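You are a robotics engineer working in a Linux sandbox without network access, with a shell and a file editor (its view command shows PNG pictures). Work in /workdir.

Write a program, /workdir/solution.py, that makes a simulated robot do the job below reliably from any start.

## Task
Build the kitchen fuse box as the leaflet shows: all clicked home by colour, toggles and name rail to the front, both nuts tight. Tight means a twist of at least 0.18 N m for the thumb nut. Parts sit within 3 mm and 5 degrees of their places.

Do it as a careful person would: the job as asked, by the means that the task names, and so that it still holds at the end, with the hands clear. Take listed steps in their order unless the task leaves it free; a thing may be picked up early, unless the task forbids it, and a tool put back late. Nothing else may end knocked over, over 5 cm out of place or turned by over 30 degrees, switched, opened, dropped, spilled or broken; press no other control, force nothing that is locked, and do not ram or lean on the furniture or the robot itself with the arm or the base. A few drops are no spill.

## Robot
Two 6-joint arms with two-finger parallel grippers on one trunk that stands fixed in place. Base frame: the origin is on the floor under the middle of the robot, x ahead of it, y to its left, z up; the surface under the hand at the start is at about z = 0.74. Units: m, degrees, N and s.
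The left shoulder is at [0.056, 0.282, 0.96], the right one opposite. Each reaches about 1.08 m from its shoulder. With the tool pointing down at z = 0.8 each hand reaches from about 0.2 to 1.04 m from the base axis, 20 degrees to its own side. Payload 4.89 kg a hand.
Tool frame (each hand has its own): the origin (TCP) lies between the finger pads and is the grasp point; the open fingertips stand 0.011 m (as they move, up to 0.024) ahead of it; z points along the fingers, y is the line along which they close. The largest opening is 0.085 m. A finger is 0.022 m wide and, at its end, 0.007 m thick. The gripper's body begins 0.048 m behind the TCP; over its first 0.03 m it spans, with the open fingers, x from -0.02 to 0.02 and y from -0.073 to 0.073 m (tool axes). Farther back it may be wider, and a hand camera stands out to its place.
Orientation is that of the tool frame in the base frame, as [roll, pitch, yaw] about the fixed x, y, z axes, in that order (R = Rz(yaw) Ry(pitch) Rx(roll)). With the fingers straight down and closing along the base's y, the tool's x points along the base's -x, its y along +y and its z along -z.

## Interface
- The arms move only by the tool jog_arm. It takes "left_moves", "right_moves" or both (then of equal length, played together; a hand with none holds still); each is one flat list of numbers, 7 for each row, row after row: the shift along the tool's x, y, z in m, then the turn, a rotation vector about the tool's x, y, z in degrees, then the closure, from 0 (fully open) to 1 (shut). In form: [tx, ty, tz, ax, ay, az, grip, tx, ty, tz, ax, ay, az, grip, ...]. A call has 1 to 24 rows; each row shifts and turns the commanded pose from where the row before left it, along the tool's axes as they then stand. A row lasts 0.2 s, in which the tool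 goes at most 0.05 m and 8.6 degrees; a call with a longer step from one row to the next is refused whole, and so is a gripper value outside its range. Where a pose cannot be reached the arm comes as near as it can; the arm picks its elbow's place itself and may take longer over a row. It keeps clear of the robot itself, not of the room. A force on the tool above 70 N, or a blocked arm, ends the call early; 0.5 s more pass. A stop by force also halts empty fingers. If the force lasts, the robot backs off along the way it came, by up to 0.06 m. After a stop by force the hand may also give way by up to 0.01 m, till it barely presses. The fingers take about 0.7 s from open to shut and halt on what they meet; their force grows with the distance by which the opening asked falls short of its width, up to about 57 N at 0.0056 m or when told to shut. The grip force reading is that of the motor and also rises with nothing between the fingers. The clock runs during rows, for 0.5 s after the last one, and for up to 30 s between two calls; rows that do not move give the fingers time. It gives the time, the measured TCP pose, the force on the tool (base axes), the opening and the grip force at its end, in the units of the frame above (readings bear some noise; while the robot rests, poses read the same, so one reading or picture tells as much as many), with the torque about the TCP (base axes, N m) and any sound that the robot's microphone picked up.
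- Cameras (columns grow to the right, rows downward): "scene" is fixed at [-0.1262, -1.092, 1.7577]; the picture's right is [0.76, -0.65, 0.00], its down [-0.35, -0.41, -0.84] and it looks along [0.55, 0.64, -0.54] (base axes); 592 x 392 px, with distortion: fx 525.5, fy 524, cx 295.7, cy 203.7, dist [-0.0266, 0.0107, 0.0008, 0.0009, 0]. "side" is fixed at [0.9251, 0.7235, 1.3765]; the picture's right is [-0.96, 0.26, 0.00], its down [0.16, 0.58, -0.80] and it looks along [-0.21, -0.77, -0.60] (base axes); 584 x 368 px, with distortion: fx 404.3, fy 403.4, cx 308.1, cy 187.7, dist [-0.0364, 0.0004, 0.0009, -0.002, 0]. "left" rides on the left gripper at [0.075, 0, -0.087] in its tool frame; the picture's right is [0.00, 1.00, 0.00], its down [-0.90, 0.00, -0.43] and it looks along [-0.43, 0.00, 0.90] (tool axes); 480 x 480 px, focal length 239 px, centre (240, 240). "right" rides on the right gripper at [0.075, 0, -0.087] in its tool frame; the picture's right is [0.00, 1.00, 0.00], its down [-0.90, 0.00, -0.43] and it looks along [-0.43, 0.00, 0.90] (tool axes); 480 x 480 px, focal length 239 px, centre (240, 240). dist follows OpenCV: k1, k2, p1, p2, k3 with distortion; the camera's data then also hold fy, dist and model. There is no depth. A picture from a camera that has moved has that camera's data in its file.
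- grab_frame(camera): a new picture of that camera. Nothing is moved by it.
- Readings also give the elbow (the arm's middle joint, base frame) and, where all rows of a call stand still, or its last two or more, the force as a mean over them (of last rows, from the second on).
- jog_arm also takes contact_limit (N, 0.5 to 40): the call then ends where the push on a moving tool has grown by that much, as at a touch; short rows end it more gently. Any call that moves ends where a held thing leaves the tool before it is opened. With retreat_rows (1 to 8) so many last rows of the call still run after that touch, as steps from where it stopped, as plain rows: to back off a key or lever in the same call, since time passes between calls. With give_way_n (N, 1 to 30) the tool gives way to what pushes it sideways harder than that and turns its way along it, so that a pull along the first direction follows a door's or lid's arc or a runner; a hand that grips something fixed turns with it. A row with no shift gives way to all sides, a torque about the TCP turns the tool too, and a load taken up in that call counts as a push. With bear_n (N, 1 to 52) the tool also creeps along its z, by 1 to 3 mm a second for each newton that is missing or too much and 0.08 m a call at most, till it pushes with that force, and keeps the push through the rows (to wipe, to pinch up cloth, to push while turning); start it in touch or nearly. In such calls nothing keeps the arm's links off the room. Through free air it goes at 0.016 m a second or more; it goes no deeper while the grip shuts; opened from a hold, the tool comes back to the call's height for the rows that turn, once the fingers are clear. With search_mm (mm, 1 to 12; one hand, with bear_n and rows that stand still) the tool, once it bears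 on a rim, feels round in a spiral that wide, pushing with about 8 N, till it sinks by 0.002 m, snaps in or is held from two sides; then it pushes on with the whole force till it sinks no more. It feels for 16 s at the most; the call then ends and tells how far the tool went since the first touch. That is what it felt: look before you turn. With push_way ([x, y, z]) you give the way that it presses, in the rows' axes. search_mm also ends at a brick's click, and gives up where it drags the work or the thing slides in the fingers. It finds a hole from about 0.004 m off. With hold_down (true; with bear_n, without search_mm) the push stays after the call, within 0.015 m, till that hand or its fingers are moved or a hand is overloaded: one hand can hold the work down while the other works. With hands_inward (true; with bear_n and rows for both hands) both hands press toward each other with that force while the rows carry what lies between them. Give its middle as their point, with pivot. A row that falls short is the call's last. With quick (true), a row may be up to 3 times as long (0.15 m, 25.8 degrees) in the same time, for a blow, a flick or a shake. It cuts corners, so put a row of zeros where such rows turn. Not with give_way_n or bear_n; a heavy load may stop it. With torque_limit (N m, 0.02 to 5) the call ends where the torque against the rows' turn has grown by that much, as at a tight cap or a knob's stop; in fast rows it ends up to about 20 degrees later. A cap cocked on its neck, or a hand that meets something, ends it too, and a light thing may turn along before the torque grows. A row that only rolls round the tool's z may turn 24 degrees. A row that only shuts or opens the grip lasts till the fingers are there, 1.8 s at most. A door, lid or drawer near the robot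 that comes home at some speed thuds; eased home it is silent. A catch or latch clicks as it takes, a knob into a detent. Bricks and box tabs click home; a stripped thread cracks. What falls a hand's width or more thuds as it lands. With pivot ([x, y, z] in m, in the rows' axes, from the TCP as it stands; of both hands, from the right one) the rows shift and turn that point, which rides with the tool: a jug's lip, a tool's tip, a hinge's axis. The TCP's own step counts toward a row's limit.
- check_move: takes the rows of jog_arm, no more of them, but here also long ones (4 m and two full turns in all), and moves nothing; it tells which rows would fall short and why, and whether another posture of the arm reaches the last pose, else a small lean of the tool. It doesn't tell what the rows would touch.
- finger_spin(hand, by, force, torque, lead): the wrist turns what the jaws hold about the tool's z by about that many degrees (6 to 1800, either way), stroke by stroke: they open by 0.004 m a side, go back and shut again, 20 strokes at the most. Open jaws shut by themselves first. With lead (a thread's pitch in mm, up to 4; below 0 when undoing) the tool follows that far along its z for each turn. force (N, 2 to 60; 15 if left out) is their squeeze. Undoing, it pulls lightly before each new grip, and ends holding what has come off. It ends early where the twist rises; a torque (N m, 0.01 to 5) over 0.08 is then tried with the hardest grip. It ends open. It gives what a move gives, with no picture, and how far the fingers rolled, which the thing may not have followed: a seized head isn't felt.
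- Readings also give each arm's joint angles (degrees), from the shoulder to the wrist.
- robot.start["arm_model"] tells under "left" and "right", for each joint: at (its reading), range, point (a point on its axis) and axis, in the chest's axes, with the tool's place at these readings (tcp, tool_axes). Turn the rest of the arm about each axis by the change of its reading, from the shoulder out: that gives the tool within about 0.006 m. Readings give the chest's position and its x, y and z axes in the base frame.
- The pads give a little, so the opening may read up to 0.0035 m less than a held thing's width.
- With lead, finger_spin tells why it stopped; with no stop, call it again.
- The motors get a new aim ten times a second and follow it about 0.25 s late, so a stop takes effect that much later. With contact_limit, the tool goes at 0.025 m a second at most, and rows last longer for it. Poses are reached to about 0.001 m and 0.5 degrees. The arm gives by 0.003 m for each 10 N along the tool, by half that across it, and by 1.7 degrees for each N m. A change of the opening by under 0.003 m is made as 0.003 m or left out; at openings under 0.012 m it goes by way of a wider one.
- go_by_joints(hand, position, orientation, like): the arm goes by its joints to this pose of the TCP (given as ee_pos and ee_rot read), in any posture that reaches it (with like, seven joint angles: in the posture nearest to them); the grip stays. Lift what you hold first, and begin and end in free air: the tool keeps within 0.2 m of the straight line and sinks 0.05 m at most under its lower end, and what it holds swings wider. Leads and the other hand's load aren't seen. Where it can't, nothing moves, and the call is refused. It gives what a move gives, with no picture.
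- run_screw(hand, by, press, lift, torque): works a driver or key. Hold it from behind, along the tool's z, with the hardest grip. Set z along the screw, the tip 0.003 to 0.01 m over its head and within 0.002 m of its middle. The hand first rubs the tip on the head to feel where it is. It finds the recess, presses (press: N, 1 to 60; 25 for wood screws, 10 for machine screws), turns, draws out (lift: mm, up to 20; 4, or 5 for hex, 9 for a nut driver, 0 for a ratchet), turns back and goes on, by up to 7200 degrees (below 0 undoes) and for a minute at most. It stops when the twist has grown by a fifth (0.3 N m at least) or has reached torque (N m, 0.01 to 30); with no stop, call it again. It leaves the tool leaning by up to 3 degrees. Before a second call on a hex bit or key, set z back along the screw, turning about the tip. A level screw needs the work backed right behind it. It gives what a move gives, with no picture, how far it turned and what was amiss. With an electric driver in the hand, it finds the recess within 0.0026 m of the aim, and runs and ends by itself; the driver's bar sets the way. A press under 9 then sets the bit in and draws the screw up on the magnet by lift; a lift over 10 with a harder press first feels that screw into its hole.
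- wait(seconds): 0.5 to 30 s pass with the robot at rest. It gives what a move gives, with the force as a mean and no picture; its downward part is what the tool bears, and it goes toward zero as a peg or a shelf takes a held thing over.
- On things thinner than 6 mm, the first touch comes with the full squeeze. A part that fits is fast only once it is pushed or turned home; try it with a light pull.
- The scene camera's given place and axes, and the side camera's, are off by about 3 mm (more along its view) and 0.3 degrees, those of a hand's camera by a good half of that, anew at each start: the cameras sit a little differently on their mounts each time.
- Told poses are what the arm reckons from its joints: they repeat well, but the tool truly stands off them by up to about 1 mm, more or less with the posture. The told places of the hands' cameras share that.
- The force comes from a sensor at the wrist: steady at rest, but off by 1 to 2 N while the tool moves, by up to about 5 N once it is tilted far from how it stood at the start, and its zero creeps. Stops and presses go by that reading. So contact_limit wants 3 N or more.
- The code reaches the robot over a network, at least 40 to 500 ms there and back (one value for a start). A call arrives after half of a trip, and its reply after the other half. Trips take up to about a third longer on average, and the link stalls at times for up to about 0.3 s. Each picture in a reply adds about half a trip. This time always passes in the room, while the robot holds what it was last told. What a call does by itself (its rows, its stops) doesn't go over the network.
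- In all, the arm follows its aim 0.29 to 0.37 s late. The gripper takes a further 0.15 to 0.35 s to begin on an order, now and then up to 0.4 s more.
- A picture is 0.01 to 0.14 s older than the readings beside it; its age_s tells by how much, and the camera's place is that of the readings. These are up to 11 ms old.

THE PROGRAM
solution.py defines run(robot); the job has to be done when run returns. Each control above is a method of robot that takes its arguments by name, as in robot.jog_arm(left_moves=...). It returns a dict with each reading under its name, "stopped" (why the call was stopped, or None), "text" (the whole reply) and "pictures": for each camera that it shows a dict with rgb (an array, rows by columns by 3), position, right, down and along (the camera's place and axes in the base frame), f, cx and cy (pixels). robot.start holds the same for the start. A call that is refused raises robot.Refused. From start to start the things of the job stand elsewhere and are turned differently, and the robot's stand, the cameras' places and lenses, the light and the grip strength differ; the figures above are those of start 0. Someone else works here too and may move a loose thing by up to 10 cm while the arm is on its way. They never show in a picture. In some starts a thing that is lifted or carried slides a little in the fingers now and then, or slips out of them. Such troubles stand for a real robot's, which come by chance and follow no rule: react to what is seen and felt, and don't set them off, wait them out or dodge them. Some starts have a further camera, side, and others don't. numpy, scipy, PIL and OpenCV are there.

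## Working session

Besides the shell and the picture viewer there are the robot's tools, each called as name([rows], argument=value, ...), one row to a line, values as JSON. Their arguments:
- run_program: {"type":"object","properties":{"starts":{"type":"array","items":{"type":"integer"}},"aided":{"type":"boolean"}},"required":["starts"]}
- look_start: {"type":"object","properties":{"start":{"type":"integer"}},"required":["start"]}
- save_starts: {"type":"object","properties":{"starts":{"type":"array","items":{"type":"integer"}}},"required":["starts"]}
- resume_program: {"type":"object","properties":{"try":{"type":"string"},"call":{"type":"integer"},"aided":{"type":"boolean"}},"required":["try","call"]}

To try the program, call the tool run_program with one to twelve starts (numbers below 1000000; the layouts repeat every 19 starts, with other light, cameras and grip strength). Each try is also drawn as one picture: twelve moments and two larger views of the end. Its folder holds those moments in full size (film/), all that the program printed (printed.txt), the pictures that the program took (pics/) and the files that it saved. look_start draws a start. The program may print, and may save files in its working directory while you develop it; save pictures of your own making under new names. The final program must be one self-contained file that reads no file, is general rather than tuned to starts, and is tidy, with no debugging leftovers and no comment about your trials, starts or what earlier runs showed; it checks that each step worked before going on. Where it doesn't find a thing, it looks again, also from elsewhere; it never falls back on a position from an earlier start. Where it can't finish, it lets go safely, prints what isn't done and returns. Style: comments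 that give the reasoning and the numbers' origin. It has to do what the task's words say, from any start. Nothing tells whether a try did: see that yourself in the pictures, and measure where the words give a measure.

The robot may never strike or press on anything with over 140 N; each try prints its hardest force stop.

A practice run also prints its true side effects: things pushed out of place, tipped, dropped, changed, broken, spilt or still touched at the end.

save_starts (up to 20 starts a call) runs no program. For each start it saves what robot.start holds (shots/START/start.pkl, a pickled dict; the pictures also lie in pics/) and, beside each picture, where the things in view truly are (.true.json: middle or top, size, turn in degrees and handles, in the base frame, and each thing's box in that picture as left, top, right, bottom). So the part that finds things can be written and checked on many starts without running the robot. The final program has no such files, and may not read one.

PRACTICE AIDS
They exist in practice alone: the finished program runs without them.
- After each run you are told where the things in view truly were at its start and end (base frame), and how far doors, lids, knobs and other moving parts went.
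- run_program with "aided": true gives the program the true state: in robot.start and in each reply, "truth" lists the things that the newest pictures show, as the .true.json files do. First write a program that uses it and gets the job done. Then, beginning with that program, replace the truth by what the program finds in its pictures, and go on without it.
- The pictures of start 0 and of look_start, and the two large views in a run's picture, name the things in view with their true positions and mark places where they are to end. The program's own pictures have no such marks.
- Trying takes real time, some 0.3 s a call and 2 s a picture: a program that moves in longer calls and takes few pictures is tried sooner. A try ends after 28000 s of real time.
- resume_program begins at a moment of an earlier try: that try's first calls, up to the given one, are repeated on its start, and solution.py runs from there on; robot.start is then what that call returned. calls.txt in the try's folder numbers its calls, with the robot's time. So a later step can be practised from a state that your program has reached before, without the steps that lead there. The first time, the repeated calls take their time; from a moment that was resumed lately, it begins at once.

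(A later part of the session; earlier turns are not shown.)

```bash
cd /workdir; ls; wc -l src/*
```

```text
dev
pics
runs
shots
solution.py
src
start0
tmp
   135 src/a_geom.py
   163 src/b_parts.py
   149 src/c_arm.py
   276 src/d_motion.py
   427 src/e_vision.py
   183 src/f_plan.py
   174 src/g_world.py
   431 src/h_job.py
  1938 total
```

```bash
cd /workdir; cat src/a_geom.py src/b_parts.py
```

```text
import collections
import contextlib
import dataclasses
import functools
import itertools

import cv2
import numpy as np
from scipy import sparse
from scipy.sparse.csgraph import dijkstra
from scipy.spatial import ConvexHull
from scipy.spatial.transform import Rotation

# Lengths are mm and angles degrees throughout; only the robot's own calls are in m. A pose is a 4 x 4 matrix.
X, Y, Z = np.eye(3)


# ---------------------------------------------------------------------------------------------------- poses

def turn(vector):
    """The rotation matrix of a rotation vector in degrees."""
    return cv2.Rodrigues(np.radians(np.asarray(vector, float)))[0]


def turn_of(rotation):
    """The rotation vector, in degrees, of a rotation matrix."""
    return np.degrees(Rotation.from_matrix(rotation[:3, :3]).as_rotvec())


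def pose(place=(0, 0, 0), rotation=None):
    result = np.eye(4)
    result[:3, 3] = place
    if rotation is not None:
        result[:3, :3] = rotation
    return result


def inverse(frame):
    return pose(-frame[:3, :3].T @ frame[:3, 3], frame[:3, :3].T)


def apply(frame, points):
    return np.asarray(points, float) @ frame[:3, :3].T + frame[:3, 3]


def shifted(frame, by):
    return pose(frame[:3, 3] + by, frame[:3, :3])


def turned(frame, vector, about):
    """The frame turned by a rotation vector (world axes) about a point."""
    rotation = turn(vector)
    return pose(about + rotation @ (frame[:3, 3] - about), rotation @ frame[:3, :3])


def apart(a, b):
    """The distance and the angle between two poses."""
    cosine = (np.trace(a[:3, :3].T @ b[:3, :3]) - 1) / 2
    return np.linalg.norm(a[:3, 3] - b[:3, 3]), np.degrees(np.arccos(np.clip(cosine, -1, 1)))


def unit(vector):
    return np.asarray(vector, float) / (np.linalg.norm(vector, axis=-1, keepdims=True) + 1e-12)


# ---------------------------------------------------------------------------------------------------- shapes

def box(xs, ys, zs, colour):
    return np.array(list(itertools.product(xs, ys, zs)), float), colour


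def prism(xs, outline, colour):
    """A convex outline in y and z, drawn out along x."""
    return np.array([(x, y, z) for x in xs for y, z in outline], float), colour


def cylinder(x, y, radius, zs, colour, sides=20):
    angles = (np.arange(sides) + 0.5) * 2 * np.pi / sides
    return np.array([(x + radius * np.cos(a), y + radius * np.sin(a), z) for z in zs for a in angles]), colour


def both(span):
    """A span and its mirror image."""
    return [tuple(span), (-span[1], -span[0])]


class Shape:
    """A rigid thing as a union of coloured convex solids, with what ray casting and edge fitting need of it."""

    def __init__(self, solids, spacing=3.0):
        planes, self.first, edges = [], [], []
        self.first_corner = np.cumsum([0] + [len(corners) for corners, _ in solids[:-1]])
        for (corners, _), offset in zip(solids, self.first_corner):
            hull = ConvexHull(corners)
            self.first.append(sum(map(len, planes)))
            planes.append(hull.equations[np.unique(hull.equations.round(4) + 0.0, axis=0, return_index=True)[1]])
            for i, (triangle, neighbours) in enumerate(zip(hull.simplices, hull.neighbors)):
                for k, j in enumerate(neighbours):
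                    if i < j and hull.equations[i, :3] @ hull.equations[j, :3] < 0.9999:
                        edges.append(np.delete(triangle, k) + offset)
        self.solid_of = np.repeat(np.arange(len(solids)), [len(p) for p in planes])
        self.normals, self.offsets = np.vstack(planes)[:, :3], np.vstack(planes)[:, 3]
        self.colours = np.array([COLOURS[colour] for _, colour in solids], float)
        self.names = np.array([colour for _, colour in solids])
        self.corners = np.vstack([corners for corners, _ in solids])
        self.low, self.high = self.corners.min(0), self.corners.max(0)
        self.middle, self.radius = (self.low + self.high) / 2, np.linalg.norm(self.high - self.low) / 2
        # Points along the edges, without those that lie buried in another solid or come twice.
        ends, shares = [], []
        for a, b in edges:
            count = int(np.linalg.norm(self.corners[b] - self.corners[a]) / spacing + 0.4)
            ends += [(a, b)] * count
            shares += list((np.arange(count) + 0.5) / max(count, 1))
        ends, shares = np.array(ends), np.array(shares)[:, None]
        points = self.corners[ends[:, 0]] * (1 - shares) + self.corners[ends[:, 1]] * shares
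        keep = np.unique(points.round(1) + 0.0, axis=0, return_index=True)[1]
        keep = np.sort(keep[self.distance(points[keep]) > -0.05])
        self.ends, self.shares, self.edge_points = ends[keep], shares[keep], points[keep]
        self.edge_ways = unit(self.corners[self.ends[:, 1]] - self.corners[self.ends[:, 0]])

    def distance(self, points):
        """How far the points are outside (never overrated); below zero inside."""
        return np.maximum.reduceat(points @ self.normals.T + self.offsets, self.first, axis=1).min(1)

    def cast(self, origin, ways):
        """For rays from one origin: how far each goes to its first hit (inf for none) and which face that is."""
        slope = ways @ self.normals.T
        slope[np.abs(slope) < 1e-9] = 1e-9
        reach = -(self.normals @ origin + self.offsets) / slope
        entries = np.where(slope < 0, reach, -np.inf)
        enter = np.maximum.reduceat(entries, self.first, axis=1)
        leave = np.minimum.reduceat(np.where(slope > 0, reach, np.inf), self.first, axis=1)
        enter[(enter > leave) | (enter < 0)] = np.inf
        solid = enter.argmin(1)
        return enter.min(1), np.where(self.solid_of == solid[:, None], entries, -np.inf).argmax(1)


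# ---------------------------------------------------------------------------------------------------- the kit
# All sizes were measured by fitting these solids to close pictures taken from many sides. The box's frame has its
# origin on the mat under the middle of the base, x along the rail (to the right, seen from the front), y to the
# back and z up. Each part's frame has the same axes when the part is home, and its origin under the part's middle.

# What the cameras show for each material in middling light, on a face that looks up.
COLOURS = dict(white=(198, 200, 202), plate=(180, 184, 187), wall=(186, 188, 188), cover=(195, 196, 192),
               wood=(142, 127, 104), steel=(148, 154, 160), dark=(94, 98, 104), black=(50, 51, 53), mat=(64, 92, 76),
               table=(150, 160, 155), blue=(60, 103, 178), green=(64, 126, 72), yellow=(218, 179, 49),
               red=(164, 67, 64), grey=(119, 124, 132), orange=(205, 116, 56), brass=(135, 115, 62), screw=(66, 64, 64))
ROW = ["yellow", "blue", "blue", "grey", "grey", "red"]  # the breakers after the leakage switch, as on the leaflet
PITCH = 18  # of the breakers on the rail
PLATE = 25.5  # the top of the base's plate, on which bars, breakers and cover sit
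TABLE = -10.7  # the table's top
MAT = 740 - TABLE  # the top of the wiring board in the robot's frame, from the table's height as the task gives it
STUD_X, STUD_TOP, COVER_TOP = 100, 98.5, PLATE + 61


def base_solids():
    solids = [box((-130, 130), (-90, 90), (0, 17), "wood"), box((-117.6, 117.6), (-77.6, 77.6), (17, PLATE), "plate"),
              box((-73, 73), (-17.5, 17.5), (PLATE, 32.2), "steel")]
    print_depth = (PLATE - 1, PLATE + 0.1)
    for side, colour in ((-1, "blue"), (1, "green")):
        solids += [box((side * 73, side * 79.7), (-21.8, 21.8), (PLATE, 45.3), "dark"),
                   cylinder(side * STUD_X, 0, 8, (PLATE, 83), "plate", 12),
                   cylinder(side * STUD_X, 0, 3, (83, STUD_TOP), "steel", 8),
                   box((side * 30, side * 60), (55, 63), print_depth, colour)]
        # A bar's holder: two U-shaped walls, 3 thick and 6 high.
        solids += [box(np.add(xs, side * 45), (48.5, 69.5), (PLATE, 31.4), "wall") for xs in both((35.5, 38.5))]
        solids += [box(np.add(xs, side * 45), np.add(ys, 59), (PLATE, 31.4), "wall")
                   for xs in both((12.2, 35.5)) for ys in both((7.5, 10.5))]
    solids.append(box((-71.7, -36.7), (-71.4, -60.6), print_depth, "white"))
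    for i, colour in enumerate(ROW):
        solids.append(box(np.add((-35.7, -18.7), i * PITCH), (-71.4, -60.6), print_depth, colour))
    return solids


def device_solids(half, colour):
    """A breaker or the leakage switch: two feet, a body with the busbar's slot in front, a nose, toggle and screws."""
    xs, nose = (-half, half), half - 0.5
    solids = [box((1 - half, half - 1), ys, (0, 6.5), "white") for ys in both((18.1, 41.1))]
    solids += [box(xs, ys, (32, 43.8), "white") for ys in ((-41.1, -34.8), (-31.3, -22.5), (22.5, 41.1))]
    solids += [cylinder(x, 32, 3.2, (43, 44), "black", 8) for x in ((0,) if half < 10 else (-9, 9))]
    return solids + [box(xs, (-41.1, 41.1), (6.5, 32), "white"), box((-nose, nose), (-22.5, 22.5), (32, 65.8), colour),
                     box((3 - nose, nose - 3), (-15.5, -8.5), (65.8, 72), "black")]


def cover_solids():
    """A lid with a window, two square holes and the name rail, on four walls."""
    lid = (58, 61)
    solids = [box((-118, 118), ys, lid, "cover") for ys in both((23.7, 78))]
    solids += [box(xs, ys, lid, "cover") for xs in both((73, 118)) for ys in both((4.2, 23.7))]
    solids += [box(xs, (-4.2, 4.2), lid, "cover") for xs in both((73, 95.7)) + both((104.1, 118))]
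    solids += [box(xs, (-78, 78), (0, lid[0]), "cover") for xs in both((115.5, 118))]
    solids += [box((-115.5, 115.5), ys, (0, lid[0]), "cover") for ys in both((75.5, 78))]
    return solids + [box((-73, 73), (-51.8, -36), (61, 72.8), "dark"),
                     box((-71, 71), (-49.5, -38.3), (72, 72.9), "white")]


class Kind:
    """A kind of part.

    shape: its looks. plain: the same without details too small to show their colour. bulk: its outer form, for
    collisions. centre: its centre of mass, roughly. zones: where it can be pinched, as (axis of the pinch, low corner,
    high corner); it is put home by the first. twins: the turns that leave it looking and working the same. entry: the
    way into its place, as offsets from there. caught: from this height over its place on, its sides are guided.
    """

    def __init__(self, name, solids, bulk, centre, zones, twins=(), entry=(), caught=0):
        self.name, self.solids, self.centre, self.zones = name, solids, np.array(centre, float), zones
        self.entry, self.caught = np.array(entry, float), caught
        self.shape = Shape(solids)
        self.plain = Shape([solid for solid in solids if solid[1] != "screw"])
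        self.bulk = Shape(bulk or solids, spacing=7)
        self.twins = [np.eye(4)] + [turned(np.eye(4), vector, self.shape.middle) for vector in twins]
        self.round = name == "thumb nut"
        self.rests = self.find_rests()

    def standing(self, down):
        """The pose in which one of its directions points down, its centre is over the origin and its foot at z = 0."""
        axis = np.cross(down, -Z)
        frame = pose(rotation=turn(180 * Y if down[2] > 0.999999 else unit(axis) * np.degrees(np.arctan2(np.linalg.norm(axis), -down[2]))))
        return shifted(frame, (*-apply(frame, self.centre)[:2], -apply(frame, self.bulk.corners)[:, 2].min()))

    def among(self, down, frames, angle):
        """Whether, its twins considered, a direction is that near to the one which points down in any of the poses."""
        return any(-frame[2, :3] @ twin[:3, :3] @ down > np.cos(np.radians(angle)) for twin in self.twins for frame in frames)

    def find_rests(self):
        """The poses in which it can lie on a level top: upright first, then the steadiest."""
        hull, rests = ConvexHull(self.bulk.corners), []
        for down in hull.equations[np.unique(hull.equations.round(4) + 0.0, axis=0, return_index=True)[1], :3]:
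            rest, upright = self.standing(down), down[2] < -0.999999
            corners = apply(rest, self.bulk.corners)
            footing = -ConvexHull(corners[corners[:, 2] < 0.01, :2]).equations[:, 2].max()
            tipping = np.degrees(np.arctan2(footing, apply(rest, self.centre)[2]))
            if (tipping > 9 or upright) and not self.among(down, [other for _, other in rests], 1):
                rests.append((1000 if upright else tipping, rest))
        return [rest for _, rest in sorted(rests, key=lambda item: -item[0])]

    def stances(self):
        """Its rests, then the ways in which it may lean on something: a golden spiral of directions, 14 degrees apart."""
        stances = list(self.rests)
        for i, z in enumerate(np.linspace(-0.995, 0.995, 210)):
            down = turn(137.5 * i * Z) @ (np.sqrt(1 - z * z), 0, z)
            if not self.among(down, stances, 9):
                stances.append(self.standing(down))
        return stances


def device(name, half, colour):
    xs = (-half, half)
    bulk = [box(xs, (-41, 41), (0, 44), "white"), box(xs, (-22.5, 22.5), (44, 66), colour),
            box((3.2 - half, half - 3.2), (-15.4, -8.6), (66, 72.5), "black")]
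    zones = [(1, (-half, -22.5, 44), (half, 22.5, 66)), (0, (-half, -30, 8), (half, 41, 44)),
             (0, (-half, -22.5, 25), (half, 22.5, 66)), (2, (-half, 23, 0), (half, 41, 44)),
             (2, (-half, -41, 0), (half, -23, 44))]
    # It comes from the front, over the rail's end stops and 4 mm off its left neighbour, and only then closes that gap.
    return Kind(name, device_solids(half, colour), bulk, (0, 0, 30), zones, entry=[(4, -98, 25), (4, 0, 25), (0, 0, 23)], caught=4.5)


def bar(name, colour):
    """A holder with rounded edges, which make it look a little smaller, under a brass strip with seven screws."""
    solids = [box((-34.7, 34.7), (-6.8, 6.8), (0.2, 17.8), colour), box((-31.9, 31.9), (-3.9, 3.9), (17.8, 22), "brass")]
    solids += [box((x - 2.1, x + 2.1), (-2.1, 2.1), (21.9, 22.1), "screw") for x in 8.6 * np.arange(-3, 4)]
    bulk = [box((-35, 35), (-7, 7), (0, 18), colour), box((-32, 32), (-4, 4), (18, 22), "brass")]
    zones = [(1, (-35, -7, 0), (35, 7, 18)), (0, (-35, -7, 0), (35, 7, 18)), (2, (-32, -4, 0), (32, 4, 22))]
    return Kind(name, solids, bulk, (0, 0, 10.5), zones, [180 * Z], entry=[(0, 0, 32), (0, 0, 13)], caught=4)


SWITCH = device("earth leakage switch", 17.5, "white")
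BREAKERS = {colour: device(colour + " breaker", 8.5, colour) for colour in dict.fromkeys(ROW)}
NEUTRAL_BAR, EARTH_BAR = bar("neutral bar", "blue"), bar("earth bar", "green")
BUSBAR = Kind("busbar", [box((-71.3, 71.3), (-13, 13), (8, 11.8), "orange"), box((-71.3, 71.3), (-13, -6.1), (11.8, 21), "orange"),
                         box((-68, 68), (8.1, 9.9), (0, 8), "brass")], None, (0, -2, 11),
              [(1, (-71, -13, 12), (71, -6, 21)), (1, (-71, -13, 8), (71, 13, 12)), (2, (-71, -13, 8), (71, -6, 21))],
              entry=[(0, -14, 30), (0, 0, 15)], caught=6)
BUSBAR.rests[0] = pose(12.5 * Z)  # upright, it hangs by its flange in a slotted rest
COVER = Kind("cover", cover_solids(), None, (0, -2, 42), [(1, (-73, -52, 61), (73, -36, 73))],
             entry=[(0, 0, 92), (0, 0, 23)], caught=6)
# A nut is turned by its upper half, so that the fingers pass over the breakers beside it.
NUT = Kind("thumb nut", [cylinder(0, 0, 13.5, (0, 14), "black", 24)], [cylinder(0, 0, 13.6, (0, 14), "black", 12)],
           (0, 0, 7), [(1, (-6, -13.5, 6.5), (6, 13.5, 14)), (1, (-6, -13.5, 0), (6, 13.5, 14))],
           [180 * Y, *np.outer(range(30, 360, 30), Z)], entry=[(0, 0, 27), (0, 0, 18)], caught=10.5)
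BASE = Kind("base", base_solids(), None, (0, 0, 15), [])

# The leaflet's steps in their order, each with the part's place in the box's frame.
STEPS = [(NEUTRAL_BAR, (-45, 59, PLATE)), (EARTH_BAR, (45, 59, PLATE)), (SWITCH, (-54, 0, PLATE)),
         *[(BREAKERS[colour], (-27 + i * PITCH, 0, PLATE)) for i, colour in enumerate(ROW)],
         (BUSBAR, (0, -42, PLATE + 36)), (COVER, (0, 0, PLATE)),
         (NUT, (-STUD_X, 0, COVER_TOP)), (NUT, (STUD_X, 0, COVER_TOP))]

# The workplace, in the box's frame: table, wiring board with the busbar's slotted rest, and the bench to the right.
FURNITURE = [box((-410, 410), (-390, 700), (-50, TABLE), "table"), box((-399.5, 399.5), (-140, 199.5), (TABLE, 0), "mat"),
             box((-390, -240), (-83, -71.3), (0, 20.7), "wood"), box((-390, -240), (-68.7, -62), (0, 20.7), "wood")]
BENCH = [box((428, 1200), (-138, 700), (124, 160), "steel"), box((440, 1200), (-120, 700), (-700, 124), "wall"),
         box((520, 1200), (-100, 700), (160, 215), "wall")]
# The leaflet leans back by 30 degrees; this wedge holds all of the space behind the board where it may stand.
LEAFLET = [prism((-270, 270), [(214, TABLE), (372, 262), (560, 262), (560, TABLE)], "cover")]
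WORKPLACE = Shape(FURNITURE + BENCH, spacing=40)
```

```bash
cd /workdir; cat src/c_arm.py src/d_motion.py
```

```text
# ---------------------------------------------------------------------------------------------------- the arms
# Link lengths are those of robot.start["arm_model"]. The left arm is the mirror image of the right one.

SHOULDER = np.array([60.0, -420.0, 960.0])
UPPER_ARM, FOREARM, SIDE_STEP, WRIST_LINK, TOOL_LENGTH = 425.0, 392.0, 134.0, 100.0, 242.1
# The joints' ranges, narrowed to keep the arm off the other one (first joint) and the hand off the forearm (fifth),
# and a reserve for corrections. The elbow's is large because near full stretch a millimetre takes several degrees.
JOINT_LOW, JOINT_HIGH = np.array([-100, -60, 4, -60, 15, -174]), np.array([62, 108, 160, 250, 143, 174])
RESERVE = np.array([2, 2, 9, 3, 3, 4])
OPEN = 85.0
DOWN = turn(180 * Y)  # fingers down, camera toward the robot
# The camera in the tool's frame; its axes are the picture's right, the picture's down and the way it looks.
CAMERA = pose((75, 0, -87), Rotation.from_matrix([[0, -0.9023, -0.4311], [1, 0, 0], [0, -0.4311, 0.9023]]).as_matrix())


def mirror(side):
    return np.array([1.0, 1.0 if side == "right" else -1.0, 1.0])


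def dot(a, b):
    return np.einsum("...i,...i", a, b)


def joints_for(side, tools):
    """The joint angles for one or many tool poses, elbow up. Where the arm is too short, they are those at full stretch."""
    x, z, place = (tools[..., :3, k] * mirror(side) for k in (0, 2, 3))
    wrist = place - TOOL_LENGTH * z - SHOULDER
    swing = np.arctan2(wrist[..., 1], wrist[..., 0]) - np.arcsin(SIDE_STEP / np.maximum(np.hypot(wrist[..., 0], wrist[..., 1]), SIDE_STEP))
    outward = np.stack([np.cos(swing), np.sin(swing), 0 * swing], -1)
    across = np.cross(Z, outward)
    link = unit(np.cross(z, across))
    far, high = dot(wrist - WRIST_LINK * link, outward), (wrist - WRIST_LINK * link)[..., 2]
    elbow = np.arccos(np.clip((far ** 2 + high ** 2 - UPPER_ARM ** 2 - FOREARM ** 2) / (2 * UPPER_ARM * FOREARM), -1, 1))
    lift = np.arctan2(far, high) - np.arctan2(FOREARM * np.sin(elbow), UPPER_ARM + FOREARM * np.cos(elbow))
    nod = lift + elbow + np.arctan2(link[..., 2], dot(link, outward))
    roll = np.arctan2(dot(np.cross(x, link), z), -dot(link, x))
    return np.degrees(np.stack([swing, lift, elbow, nod, np.arccos(np.clip(dot(z, across), -1, 1)), roll], -1))


def in_range(joints, reserves=1.0):
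    return ((joints >= JOINT_LOW + reserves * RESERVE) & (joints <= JOINT_HIGH - reserves * RESERVE)).all(-1)


def reachable(side, tools, reserves=1.0):
    """Whether the joints are in range for tool poses, and the wrist is clear of the trunk."""
    return in_range(joints_for(side, tools), reserves) & (tools[..., 0, 3] - TOOL_LENGTH * tools[..., 0, 2] > 270 + 30 * min(reserves, 1))


def posture(side, joints):
    """For joint angles: the tool's pose, and balls (centre, radius) that cover the arm's links."""
    swing, lift, elbow, nod, lean, roll = np.radians(joints)
    outward = np.array([np.cos(swing), np.sin(swing), 0])
    across = np.array([-outward[1], outward[0], 0])
    knee = SHOULDER + UPPER_ARM * (np.sin(lift) * outward + np.cos(lift) * Z)
    first = knee + FOREARM * (np.sin(lift + elbow) * outward + np.cos(lift + elbow) * Z)
    rise = nod - lift - elbow
    link = np.cos(rise) * outward + np.sin(rise) * Z
    z = np.cos(lean) * across + np.sin(lean) * (np.sin(rise) * outward - np.cos(rise) * Z)
    x = -np.cos(roll) * link - np.sin(roll) * np.cross(z, link)
    second = first + SIDE_STEP * across + WRIST_LINK * link
    rods = [(SHOULDER + 138 * across, knee + 138 * across, 62, 7), (knee, knee + 138 * across, 62, 3),
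            (knee + 7 * across, first + 7 * across, 41, 16), (first - 5 * across, first + 127 * across, 42, 8),
            (second - 112 * link, second + 10 * link, 42, 8), (second - 20 * z, second + 70 * z, 42, 6)]
    balls = np.vstack([np.c_[np.linspace(a, b, count) * mirror(side), np.full(count, r)] for a, b, r, count in rods])
    x, z = x * mirror(side), z * mirror(side)
    return pose((second + TOOL_LENGTH * z * mirror(side)) * mirror(side), np.stack([x, np.cross(z, x), z], 1)), balls


def reach_of_tips(opening):
    """How far the fingertips stand ahead of the TCP: they swing on links 57.5 long, from 11 when open to 24."""
    return np.sqrt(57.5 ** 2 - (opening / 2 - 5.5) ** 2) - 33


def hand_solids(opening):
    """The hand in the tool's frame, as measured in pictures of it; the fingers come first."""
    tip, inner = reach_of_tips(opening), opening / 2
    fingers, links = [], []
    for s in (-1, 1):
        fingers += [box((-11, 11), (s * inner, s * (inner + 7.2)), (tip - 37.5, tip), "black"),
                    prism((-8, 8), [(s * (inner + y), tip - z) for y, z in ((7, 7), (11.5, 11), (13, 38), (7, 38))], "black")]
        knuckle, outer = np.array([inner + 7.7, tip - 47]), np.array([inner + 25.7, tip - 53.5])
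        for half, rod in ((19.5, [knuckle, (13.2, -80)]), (13, [knuckle, outer, (inner + 22, -92), (30, -88)])):
            outline = [(s * (y + dy), z + dz) for y, z in rod for dy, dz in ((7.5, 3), (3, 7.5), (-3, 7.5), (-7.5, 3), (0, -7))]
            links.append(prism((-half, half), outline, "black"))
    return fingers + links + [
        box((-20, 20), (-26, 26), (-90, -48), "black"), cylinder(0, 0, 40.5, (-175, -84), "black", 12),
        box((-57, -34), (-19, 19), (-126, -84), "black"), box((-47, -38), (-7, 7), (-175, -150), "black")]


CAMERA_BODY = [(np.array([(x, y, z) for y in (-17, 17) for x, z in ((62, -93), (88, -79), (100, -106), (74, -123))], float), "black"),
               box((36, 74), (-8, 8), (-134, -106), "black")]


def skin(solids, spacing):
    """Points about that far apart all over the outside of some solids, their corners included."""
    corners, cloud = np.vstack([corners for corners, _ in solids]), []
    for points, _ in solids:
        for a, b, c in points[ConvexHull(points).simplices]:
            count = int(max(np.linalg.norm([b - a, c - b, a - c], axis=1)) / spacing * 2) + 1
            u, v = np.nonzero(np.add.outer(np.arange(count + 1), np.arange(count + 1)) <= count)
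            cloud.append(a + np.outer(u / count, b - a) + np.outer(v / count, c - a))
    cloud = np.vstack([corners] + cloud)
    keep = np.unique(np.round(cloud / spacing), axis=0, return_index=True)[1]
    cloud = np.unique(np.vstack([corners, cloud[keep]]).round(2), axis=0)
    return cloud[Shape(solids, spacing=50).distance(cloud) > -0.1]


@functools.lru_cache(maxsize=None)
def hand_points(opening):
    """Points all over the hand, closest together on the fingers, for collision tests. The opening is in whole mm."""
    solids = hand_solids(opening)
    return np.vstack([skin(solids[:4], 6), skin(solids[4:] + CAMERA_BODY, 17)])


class Obstacles:
    """Convex solids in the robot's frame, for asking how near points come to any of them."""

    def __init__(self, placed):
        self.planes, low, high = [], [], []
        for shape, frame in placed:
            normals = shape.normals @ frame[:3, :3].T
            self.planes += np.split(np.c_[normals, shape.offsets - normals @ frame[:3, 3]], shape.first[1:])
            corners = apply(frame, shape.corners)
            low.append(np.minimum.reduceat(corners, shape.first_corner))
            high.append(np.maximum.reduceat(corners, shape.first_corner))
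        self.low, self.high = np.vstack(low), np.vstack(high)

    def clearance(self, points, radii=0.0, enough=25.0):
        """The least distance of points (or balls) from the solids, or enough if it is more than that."""
        reach = enough + np.reshape(radii, (-1, 1))
        near = np.flatnonzero(((self.low < (points + reach).max(0)) & (self.high > (points - reach).min(0))).all(1))
        if not len(near):
            return enough
        planes = np.vstack([self.planes[i] for i in near])
        first = np.cumsum([0] + [len(self.planes[i]) for i in near[:-1]])
        distances = np.maximum.reduceat(planes[:, :3] @ points.T + planes[:, 3:], first)
        return min(enough, (distances.min(0) - radii).min())

    def tops(self, grid, margin):
        """For a grid of x and y: the height of the highest solid there, each solid grown by a margin."""
        tops = np.full(grid.shape[:2], -1e3)
        for planes, low, high in zip(self.planes, self.low, self.high):
            within = ((grid >= low[:2] - margin) & (grid <= high[:2] + margin)).all(-1)
            lack, upward = margin - grid[within] @ planes[:, :2].T - planes[:, 3], planes[:, 2] > 0.01
            top = np.minimum((lack[:, upward] / planes[upward, 2]).min(1), high[2] + margin)
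            tops[within] = np.where((np.outer(top, planes[:, 2]) <= lack + 0.01).all(1), np.maximum(tops[within], top), tops[within])
        return tops


# ---------------------------------------------------------------------------------------------------- moving

ROW_LENGTH, ROW_TURN = 47.0, 8.3  # a little under what a row allows


class Trouble(Exception):
    """Something went otherwise than planned; it calls for a new look and another try."""


class Changed(Trouble):
    """Things are not as they were seen; the plan itself was not at fault."""


class GiveUp(Exception):
    """The job cannot be finished."""


def between(a, b, step):
    """The poses for rows of at most that length on the straight way from a to b, b included."""
    vector = turn_of(b[:3, :3] @ a[:3, :3].T)
    count = int(max(apart(a, b)[0] / step, np.linalg.norm(vector) / ROW_TURN)) + 1
    return [pose(a[:3, 3] + s * (b[:3, 3] - a[:3, 3]), turn(s * vector) @ a[:3, :3]) for s in np.arange(1, count + 1) / count]


def by_joints(side, start, goal, length, angle):
    """Postures on the way on which all joints turn evenly, at most that far apart; goal included, start not."""
    first, last = joints_for(side, start), joints_for(side, goal)
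    distance, turning = apart(start, goal)
    count = int(max(distance / length, turning / angle, np.abs(last - first).max() / angle / 1.5)) + 1
    while True:
        postures = [posture(side, first + (last - first) * s) for s in np.arange(count + 1) / count]
        steps = np.array([apart(a[0], b[0]) for a, b in zip(postures, postures[1:])]).max(0) / (length, angle)
        if steps.max() <= 1:
            return postures[1:]
        count = int(count * steps.max()) + 1


def raised(side, tool, points, level):
    """The tool lifted till all its points are above a level, and drawn in if the arm is too short up there."""
    tool = shifted(tool, max(0, level - apply(tool, points)[:, 2].min()) * Z)
    for _ in range(12):
        if in_range(joints_for(side, tool), 0.5):
            return tool
        tool = shifted(tool, 15 * unit((SHOULDER * mirror(side) - tool[:3, 3]) * (1, 1, 0)))
    return None


def room_at(obstacles, tool, balls, points, enough=25.0):
    """The free room round the hand's points and the arm's links; the links, being less well known, need 5 more."""
    return min(obstacles.clearance(apply(tool, points), enough=enough), obstacles.clearance(balls[:, :3], balls[:, 3] + 5, enough))


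def route(side, start, goal, points, obstacles):
    """The lowest direct way from one pose to another that keeps clear of things, as a pose for each row.

    Fast rows cut corners, so 16 mm of room are asked for, except close to an end that has less itself.
    """
    ends = [(end, obstacles.clearance(apply(end, points))) for end in (start, goal)]
    best, best_lack = None, np.inf
    for height in (-100, 70, 125, 190, 290):
        stops = [start] + [raised(side, end, points, MAT + height) for end in (start, goal)] + [goal]
        if any(stop is None for stop in stops):
            continue
        legs, lack = [(a, b) for a, b in zip(stops, stops[1:]) if max(apart(a, b)) > 0.01], 0
        for tool, balls in itertools.chain.from_iterable(by_joints(side, a, b, 22, 8) for a, b in legs):
            wanted = min(16, *(room - 1 + 0.12 * apart(end, tool)[0] for end, room in ends))
            lack = max(lack, wanted - room_at(obstacles, tool, balls, points))
            if lack >= best_lack:
                break
        if lack < best_lack:
            best, best_lack = legs, lack
        if lack <= 0:
            break
    if best_lack > 8:
        raise Trouble("there is no free way for the %s hand" % side)
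    # A still row at each corner lets the arm catch up.
    return [tool for a, b in best for tool in [tool for tool, _ in by_joints(side, a, b, ROW_LENGTH, ROW_TURN)] + [b]] or [goal]


class Chart:
    """The table from above, for carrying a part the way on which a fall would do least harm: low over bare ground
    and away from the edges. Places are those of the part's centre, on a grid of 10 mm in the box's frame.
    """

    SIDES, BELOW = 13, 20  # the room that is kept; a part may slide down by 10 mm unnoticed
    RIM = 50  # the heights are charted every 5 mm, and this many steps farther out for the hand
    LOW, SIZE = np.array([-410, -390]), np.array([83, 62])

    def __init__(self, side, site, obstacles, points, centre):
        self.side, self.site, self.points, self.centre = side, site, points - centre, centre
        fine = self.LOW + 5 * (np.indices(2 * (self.SIZE + self.RIM)).transpose(1, 2, 0) - self.RIM)
        self.tops = obstacles.tops(fine @ site[:2, :2].T + site[:2, 3], self.SIDES) + self.BELOW - self.SIDES
        self.cells = self.LOW + 10 * np.indices(self.SIZE).transpose(1, 2, 0)
        x, y = self.cells.transpose(2, 0, 1)
        self.edge = np.maximum(0, 1 - np.minimum(410 - np.abs(x), np.minimum(y + 390, 240 - y)) / 90)

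    def tools(self, places, heights, rotation):
        tools = np.tile(pose(-rotation @ self.centre, rotation), (*np.shape(heights), 1, 1))
        tools[..., :2, 3] += places @ self.site[:2, :2].T + self.site[:2, 3]
        tools[..., 2, 3] += heights
        return tools

    def layer(self, rotations):
        """For the hand in all of some orientations: the least height at each cell, and the risk of being there."""
        points = np.vstack([self.points @ (self.site[:3, :3].T @ rotation).T for rotation in rotations])
        points = points[np.argsort(points[:, 2])]
        steps, lowest = np.unique(np.round(points[:, :2] / 5).clip(-self.RIM, self.RIM).astype(int) + self.RIM, axis=0, return_index=True)
        heights = np.full(self.SIZE, MAT + TABLE + self.BELOW - points[0, 2])
        for (i, j), z in zip(steps, points[lowest, 2]):
            np.maximum(heights, self.tops[i:i + 2 * self.SIZE[0]:2, j:j + 2 * self.SIZE[1]:2] - z, out=heights)
        risks = 1 + np.maximum(0, heights + points[0, 2] - MAT - self.BELOW) / 15 + 6 * self.edge
        for rotation in rotations:
            risks[~reachable(self.side, self.tools(self.cells, heights, rotation), 0.6)] = 1e4
        return heights, risks

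    def along(self, grid, places):
        return grid[tuple(np.round((places - self.LOW) / 10).clip(0, self.SIZE - 1).astype(int).T)]

    def spread(self, tool):
        """All ways from a pose in its own orientation: the sum of the risk to each cell, and the way to a cell."""
        heights, risks = self.layer([tool[:3, :3]])
        first, index = apply(inverse(self.site) @ tool, self.centre)[:2], np.arange(risks.size).reshape(risks.shape)
        pairs = [(index[1:], index[:-1], 10), (index[:, 1:], index[:, :-1], 10), (index[1:, 1:], index[:-1, :-1], 14), (index[1:, :-1], index[:-1, 1:], 14)]
        a, b, length = np.hstack([(a.ravel(), b.ravel(), np.full(a.size, length)) for a, b, length in pairs])
        graph = sparse.csr_matrix((length * (risks.flat[a] + risks.flat[b]) / 2, (a, b)), shape=(risks.size,) * 2)
        sums, parents = dijkstra(graph, False, self.along(index, first), True)

        def way_to(cell, last_height):
            chain = [cell]
            while parents[chain[0]] >= 0:
                chain.insert(0, parents[chain[0]])
            places, corners = np.vstack([first, self.cells.reshape(-1, 2)[chain]]), [0]
            spent = np.r_[0, sums[chain]]
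            while corners[-1] < len(chain):  # the longest straight stretch that is about as safe
                i = corners[-1]
                corners.append(next(j for j in range(len(chain), i, -1) if j == i + 1 or self.along(risks, np.linspace(places[i], places[j], 150)).mean()
                                    * np.linalg.norm(places[j] - places[i]) < 1.02 * (spent[j] - spent[i]) + 8))
            legs = [np.linspace(a, b, int(np.linalg.norm(b - a) / 27) + 2) for a, b in zip(places[corners], places[corners[1:]])]
            rows = np.vstack(legs)  # each corner comes twice, which makes a still row
            needs = np.array([self.along(heights, np.linspace(a, b, 6)).max() for a, b in zip(rows, rows[1:])])
            needs = np.maximum(np.r_[apply(tool, self.centre)[2], needs], np.r_[needs, last_height])
            covered = np.r_[0, np.cumsum(np.linalg.norm(np.diff(rows, axis=0), axis=1))]
            return list(self.tools(rows, (needs - 1.3 * np.abs(covered - covered[:, None])).max(1), tool[:3, :3]))

        return sums, way_to

    def way(self, start, goal):
        """The poses from one pose to another, with the turn between them made where it is safest."""
        rotations = [start[:3, :3]] + [tool[:3, :3] for tool, _ in by_joints(self.side, start, goal, 1e4, ROW_TURN - 1)]
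        heights, risks = self.layer(rotations)
        (before, way_there), (after, way_back) = self.spread(start), self.spread(goal)
        cell = (before + after + 27 * len(rotations) * risks.ravel()).argmin()
        there, back = way_there(cell, heights.flat[cell]), way_back(cell, heights.flat[cell])
        ends = [apply(way[-1], self.centre)[2] for way in (there, back)]
        turning = [self.tools(self.cells.reshape(-1, 2)[cell], z, rotation) for z, rotation in zip(np.linspace(*ends, len(rotations)), rotations)]
        stops = [start] + there + turning + back[::-1] + [goal, goal]
        return [tool for a, b in zip(stops, stops[1:]) for tool in between(a, b, ROW_LENGTH)]


class Arm:
    """One arm and its latest readings. Moves start from the measured pose, so that errors do not add up."""

    def __init__(self, robot, side):
        self.robot, self.side = robot, side
        self.closure = 0.0  # as last ordered
        self.mount = CAMERA  # the camera's true place in the tool's frame
        self.load, self.hold, self.width = None, None, 0  # the part in the fingers, its pose in the tool's frame, its width
        self.heard = ""
        self.read(robot.start)

    def read(self, reply):
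        rotation = Rotation.from_euler("xyz", reply[self.side + "_ee_rot"], degrees=True).as_matrix()
        self.locate(pose(np.multiply(reply[self.side + "_ee_pos"], 1000), rotation))
        self.force = np.array(reply.get(self.side + "_mean force", reply[self.side + "_contact_force"]), float)
        self.torque = np.array(reply[self.side + "_moment"], float)
        self.opening = 1000 * reply[self.side + "_opening"]
        self.heard += "".join(line for line in reply["text"].splitlines() if line.startswith("heard"))

    def locate(self, tool):
        self.tool = tool
        if self.load is not None:
            self.load.frame = tool @ self.hold

    def clicked(self):
        return "snap" in self.heard or "click" in self.heard

    def points(self):
        """Points all over the hand and its load, in the tool's frame."""
        points = hand_points(round(self.opening))
        return points if self.load is None else np.vstack([points, apply(self.hold, self.load.kind.bulk.edge_points)])

    def send(self, rows, **options):
        """Plays rows of shift, turn and closure. Returns why they ended early, or None."""
        rows = np.array(rows, float) / (1000, 1000, 1000, 1, 1, 1, 1)
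        for i in range(0, len(rows), 24):
            reply = self.robot.jog_arm(**{self.side + "_moves": rows[i:i + 24].ravel().tolist()}, **options)
            self.read(reply)
            if self.load is not None and self.opening < self.width - 4:
                name, self.load = self.load.kind.name, None
                raise Changed("the %s has left the fingers" % name)
            if "out of reach" in reply["text"]:
                log('   REACH', [l for l in reply["text"].splitlines() if "reach" in l], joints_for(self.side, self.tool))  #D
                raise Trouble("the %s hand has fallen short" % self.side)
            if reply["stopped"]:
                return reply["stopped"]
        return None

    def follow(self, path, **options):
        """Goes through poses that lie a row apart at most."""
        steps = [inverse(a) @ b for a, b in zip([self.tool] + path, path)]
        return self.send([[*step[:3, 3], *turn_of(step), self.closure] for step in steps], **options)

    def line(self, goal, step=ROW_LENGTH, **options):
        return self.follow(between(self.tool, goal, step), **options)

    def shift(self, by, step=6, **options):
        """Moves the commanded pose, which under load runs ahead of the measured one."""
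        count = int(np.linalg.norm(by) / step) + 1
        return self.send([[*(self.tool[:3, :3].T @ by / count), 0, 0, 0, self.closure]] * count, **options)

    def rest(self, **options):
        """Stands still for two rows, which gives the force as a mean."""
        return self.send([[0, 0, 0, 0, 0, 0, self.closure]] * 2, **options)

    def set_opening(self, opening):
        self.closure = float(np.clip(1 - opening / OPEN, 0, 1))
        self.send([[0, 0, 0, 0, 0, 0, self.closure]])

    def travel(self, goal, obstacles, site, opening=None):
        """Goes to a pose through free air; empty fingers take up their new opening on the way."""
        points, path = self.points(), None
        if self.load is not None:
            path = Chart(self.side, site, obstacles, points, apply(self.hold, self.load.kind.centre)).way(self.tool, goal)
            links = (posture(self.side, joints)[1] for joints in joints_for(self.side, np.array(path)))
            if not reachable(self.side, np.array(path), 0.2).all() or any(obstacles.clearance(balls[:, :3], balls[:, 3]) < 6 for balls in links):
                path = None
            log('   carry', path and (len(path), round(max(apply(t @ self.hold, self.load.kind.bulk.corners)[:, 2].min() for t in path) - MAT)))  #D
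        elif opening is not None:
            points, self.closure = np.vstack([points, hand_points(round(opening))]), 1 - opening / OPEN
        stopped = self.follow(path or route(self.side, self.tool, goal, points, obstacles))
        if stopped:
            raise Trouble("the %s hand was stopped on its way: %s" % (self.side, stopped))


def leaning(leans, headings, rolls):
    """Tool orientations: fingers down, rolled, then leant toward each heading."""
    return np.array([turn(lean * (turn(heading * Z) @ X)) @ turn(roll * Z) @ DOWN
                     for lean in leans for heading in (headings if lean else [0]) for roll in rolls])


VIEWS = leaning((0, 12, 24, 36, 48), range(0, 360, 45), range(0, 360, 30))


def effort(arm, joints):
    """How much the arm has to move to get to these joint angles, in degrees of the slowest joint."""
    return np.abs(joints - joints_for(arm.side, arm.tool)).max(-1)


def view_of(arm, obstacles, target, distance, way=-Z):
    """A pose, with its cost, in which the camera sees a point clear of the fingers and about along a way.

    What the hand leaves free of the picture is wider than high, so its width should lie along the board.
    """
    tools = np.tile(np.eye(4), (len(VIEWS), 1, 1))
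    tools[:, :3, :3] = VIEWS
    sights = VIEWS @ turn(-9 * Y) @ Z  # toward the middle of what the hand leaves free
    tools[:, :3, 3] = target - distance * sights - VIEWS @ CAMERA[:3, 3]
    joints = joints_for(arm.side, tools)
    costs = 6 * np.degrees(np.arccos(np.clip(sights @ way, -1, 1))) + 260 * np.abs(VIEWS[:, 0, 1]) + effort(arm, joints)
    costs[~reachable(arm.side, tools, 2)] = np.inf
    for i in np.argsort(costs)[:60]:
        if costs[i] < np.inf and room_at(obstacles, *posture(arm.side, joints[i]), hand_points(round(OPEN))) > 20:
            return costs[i], tools[i]
    return np.inf, None
```

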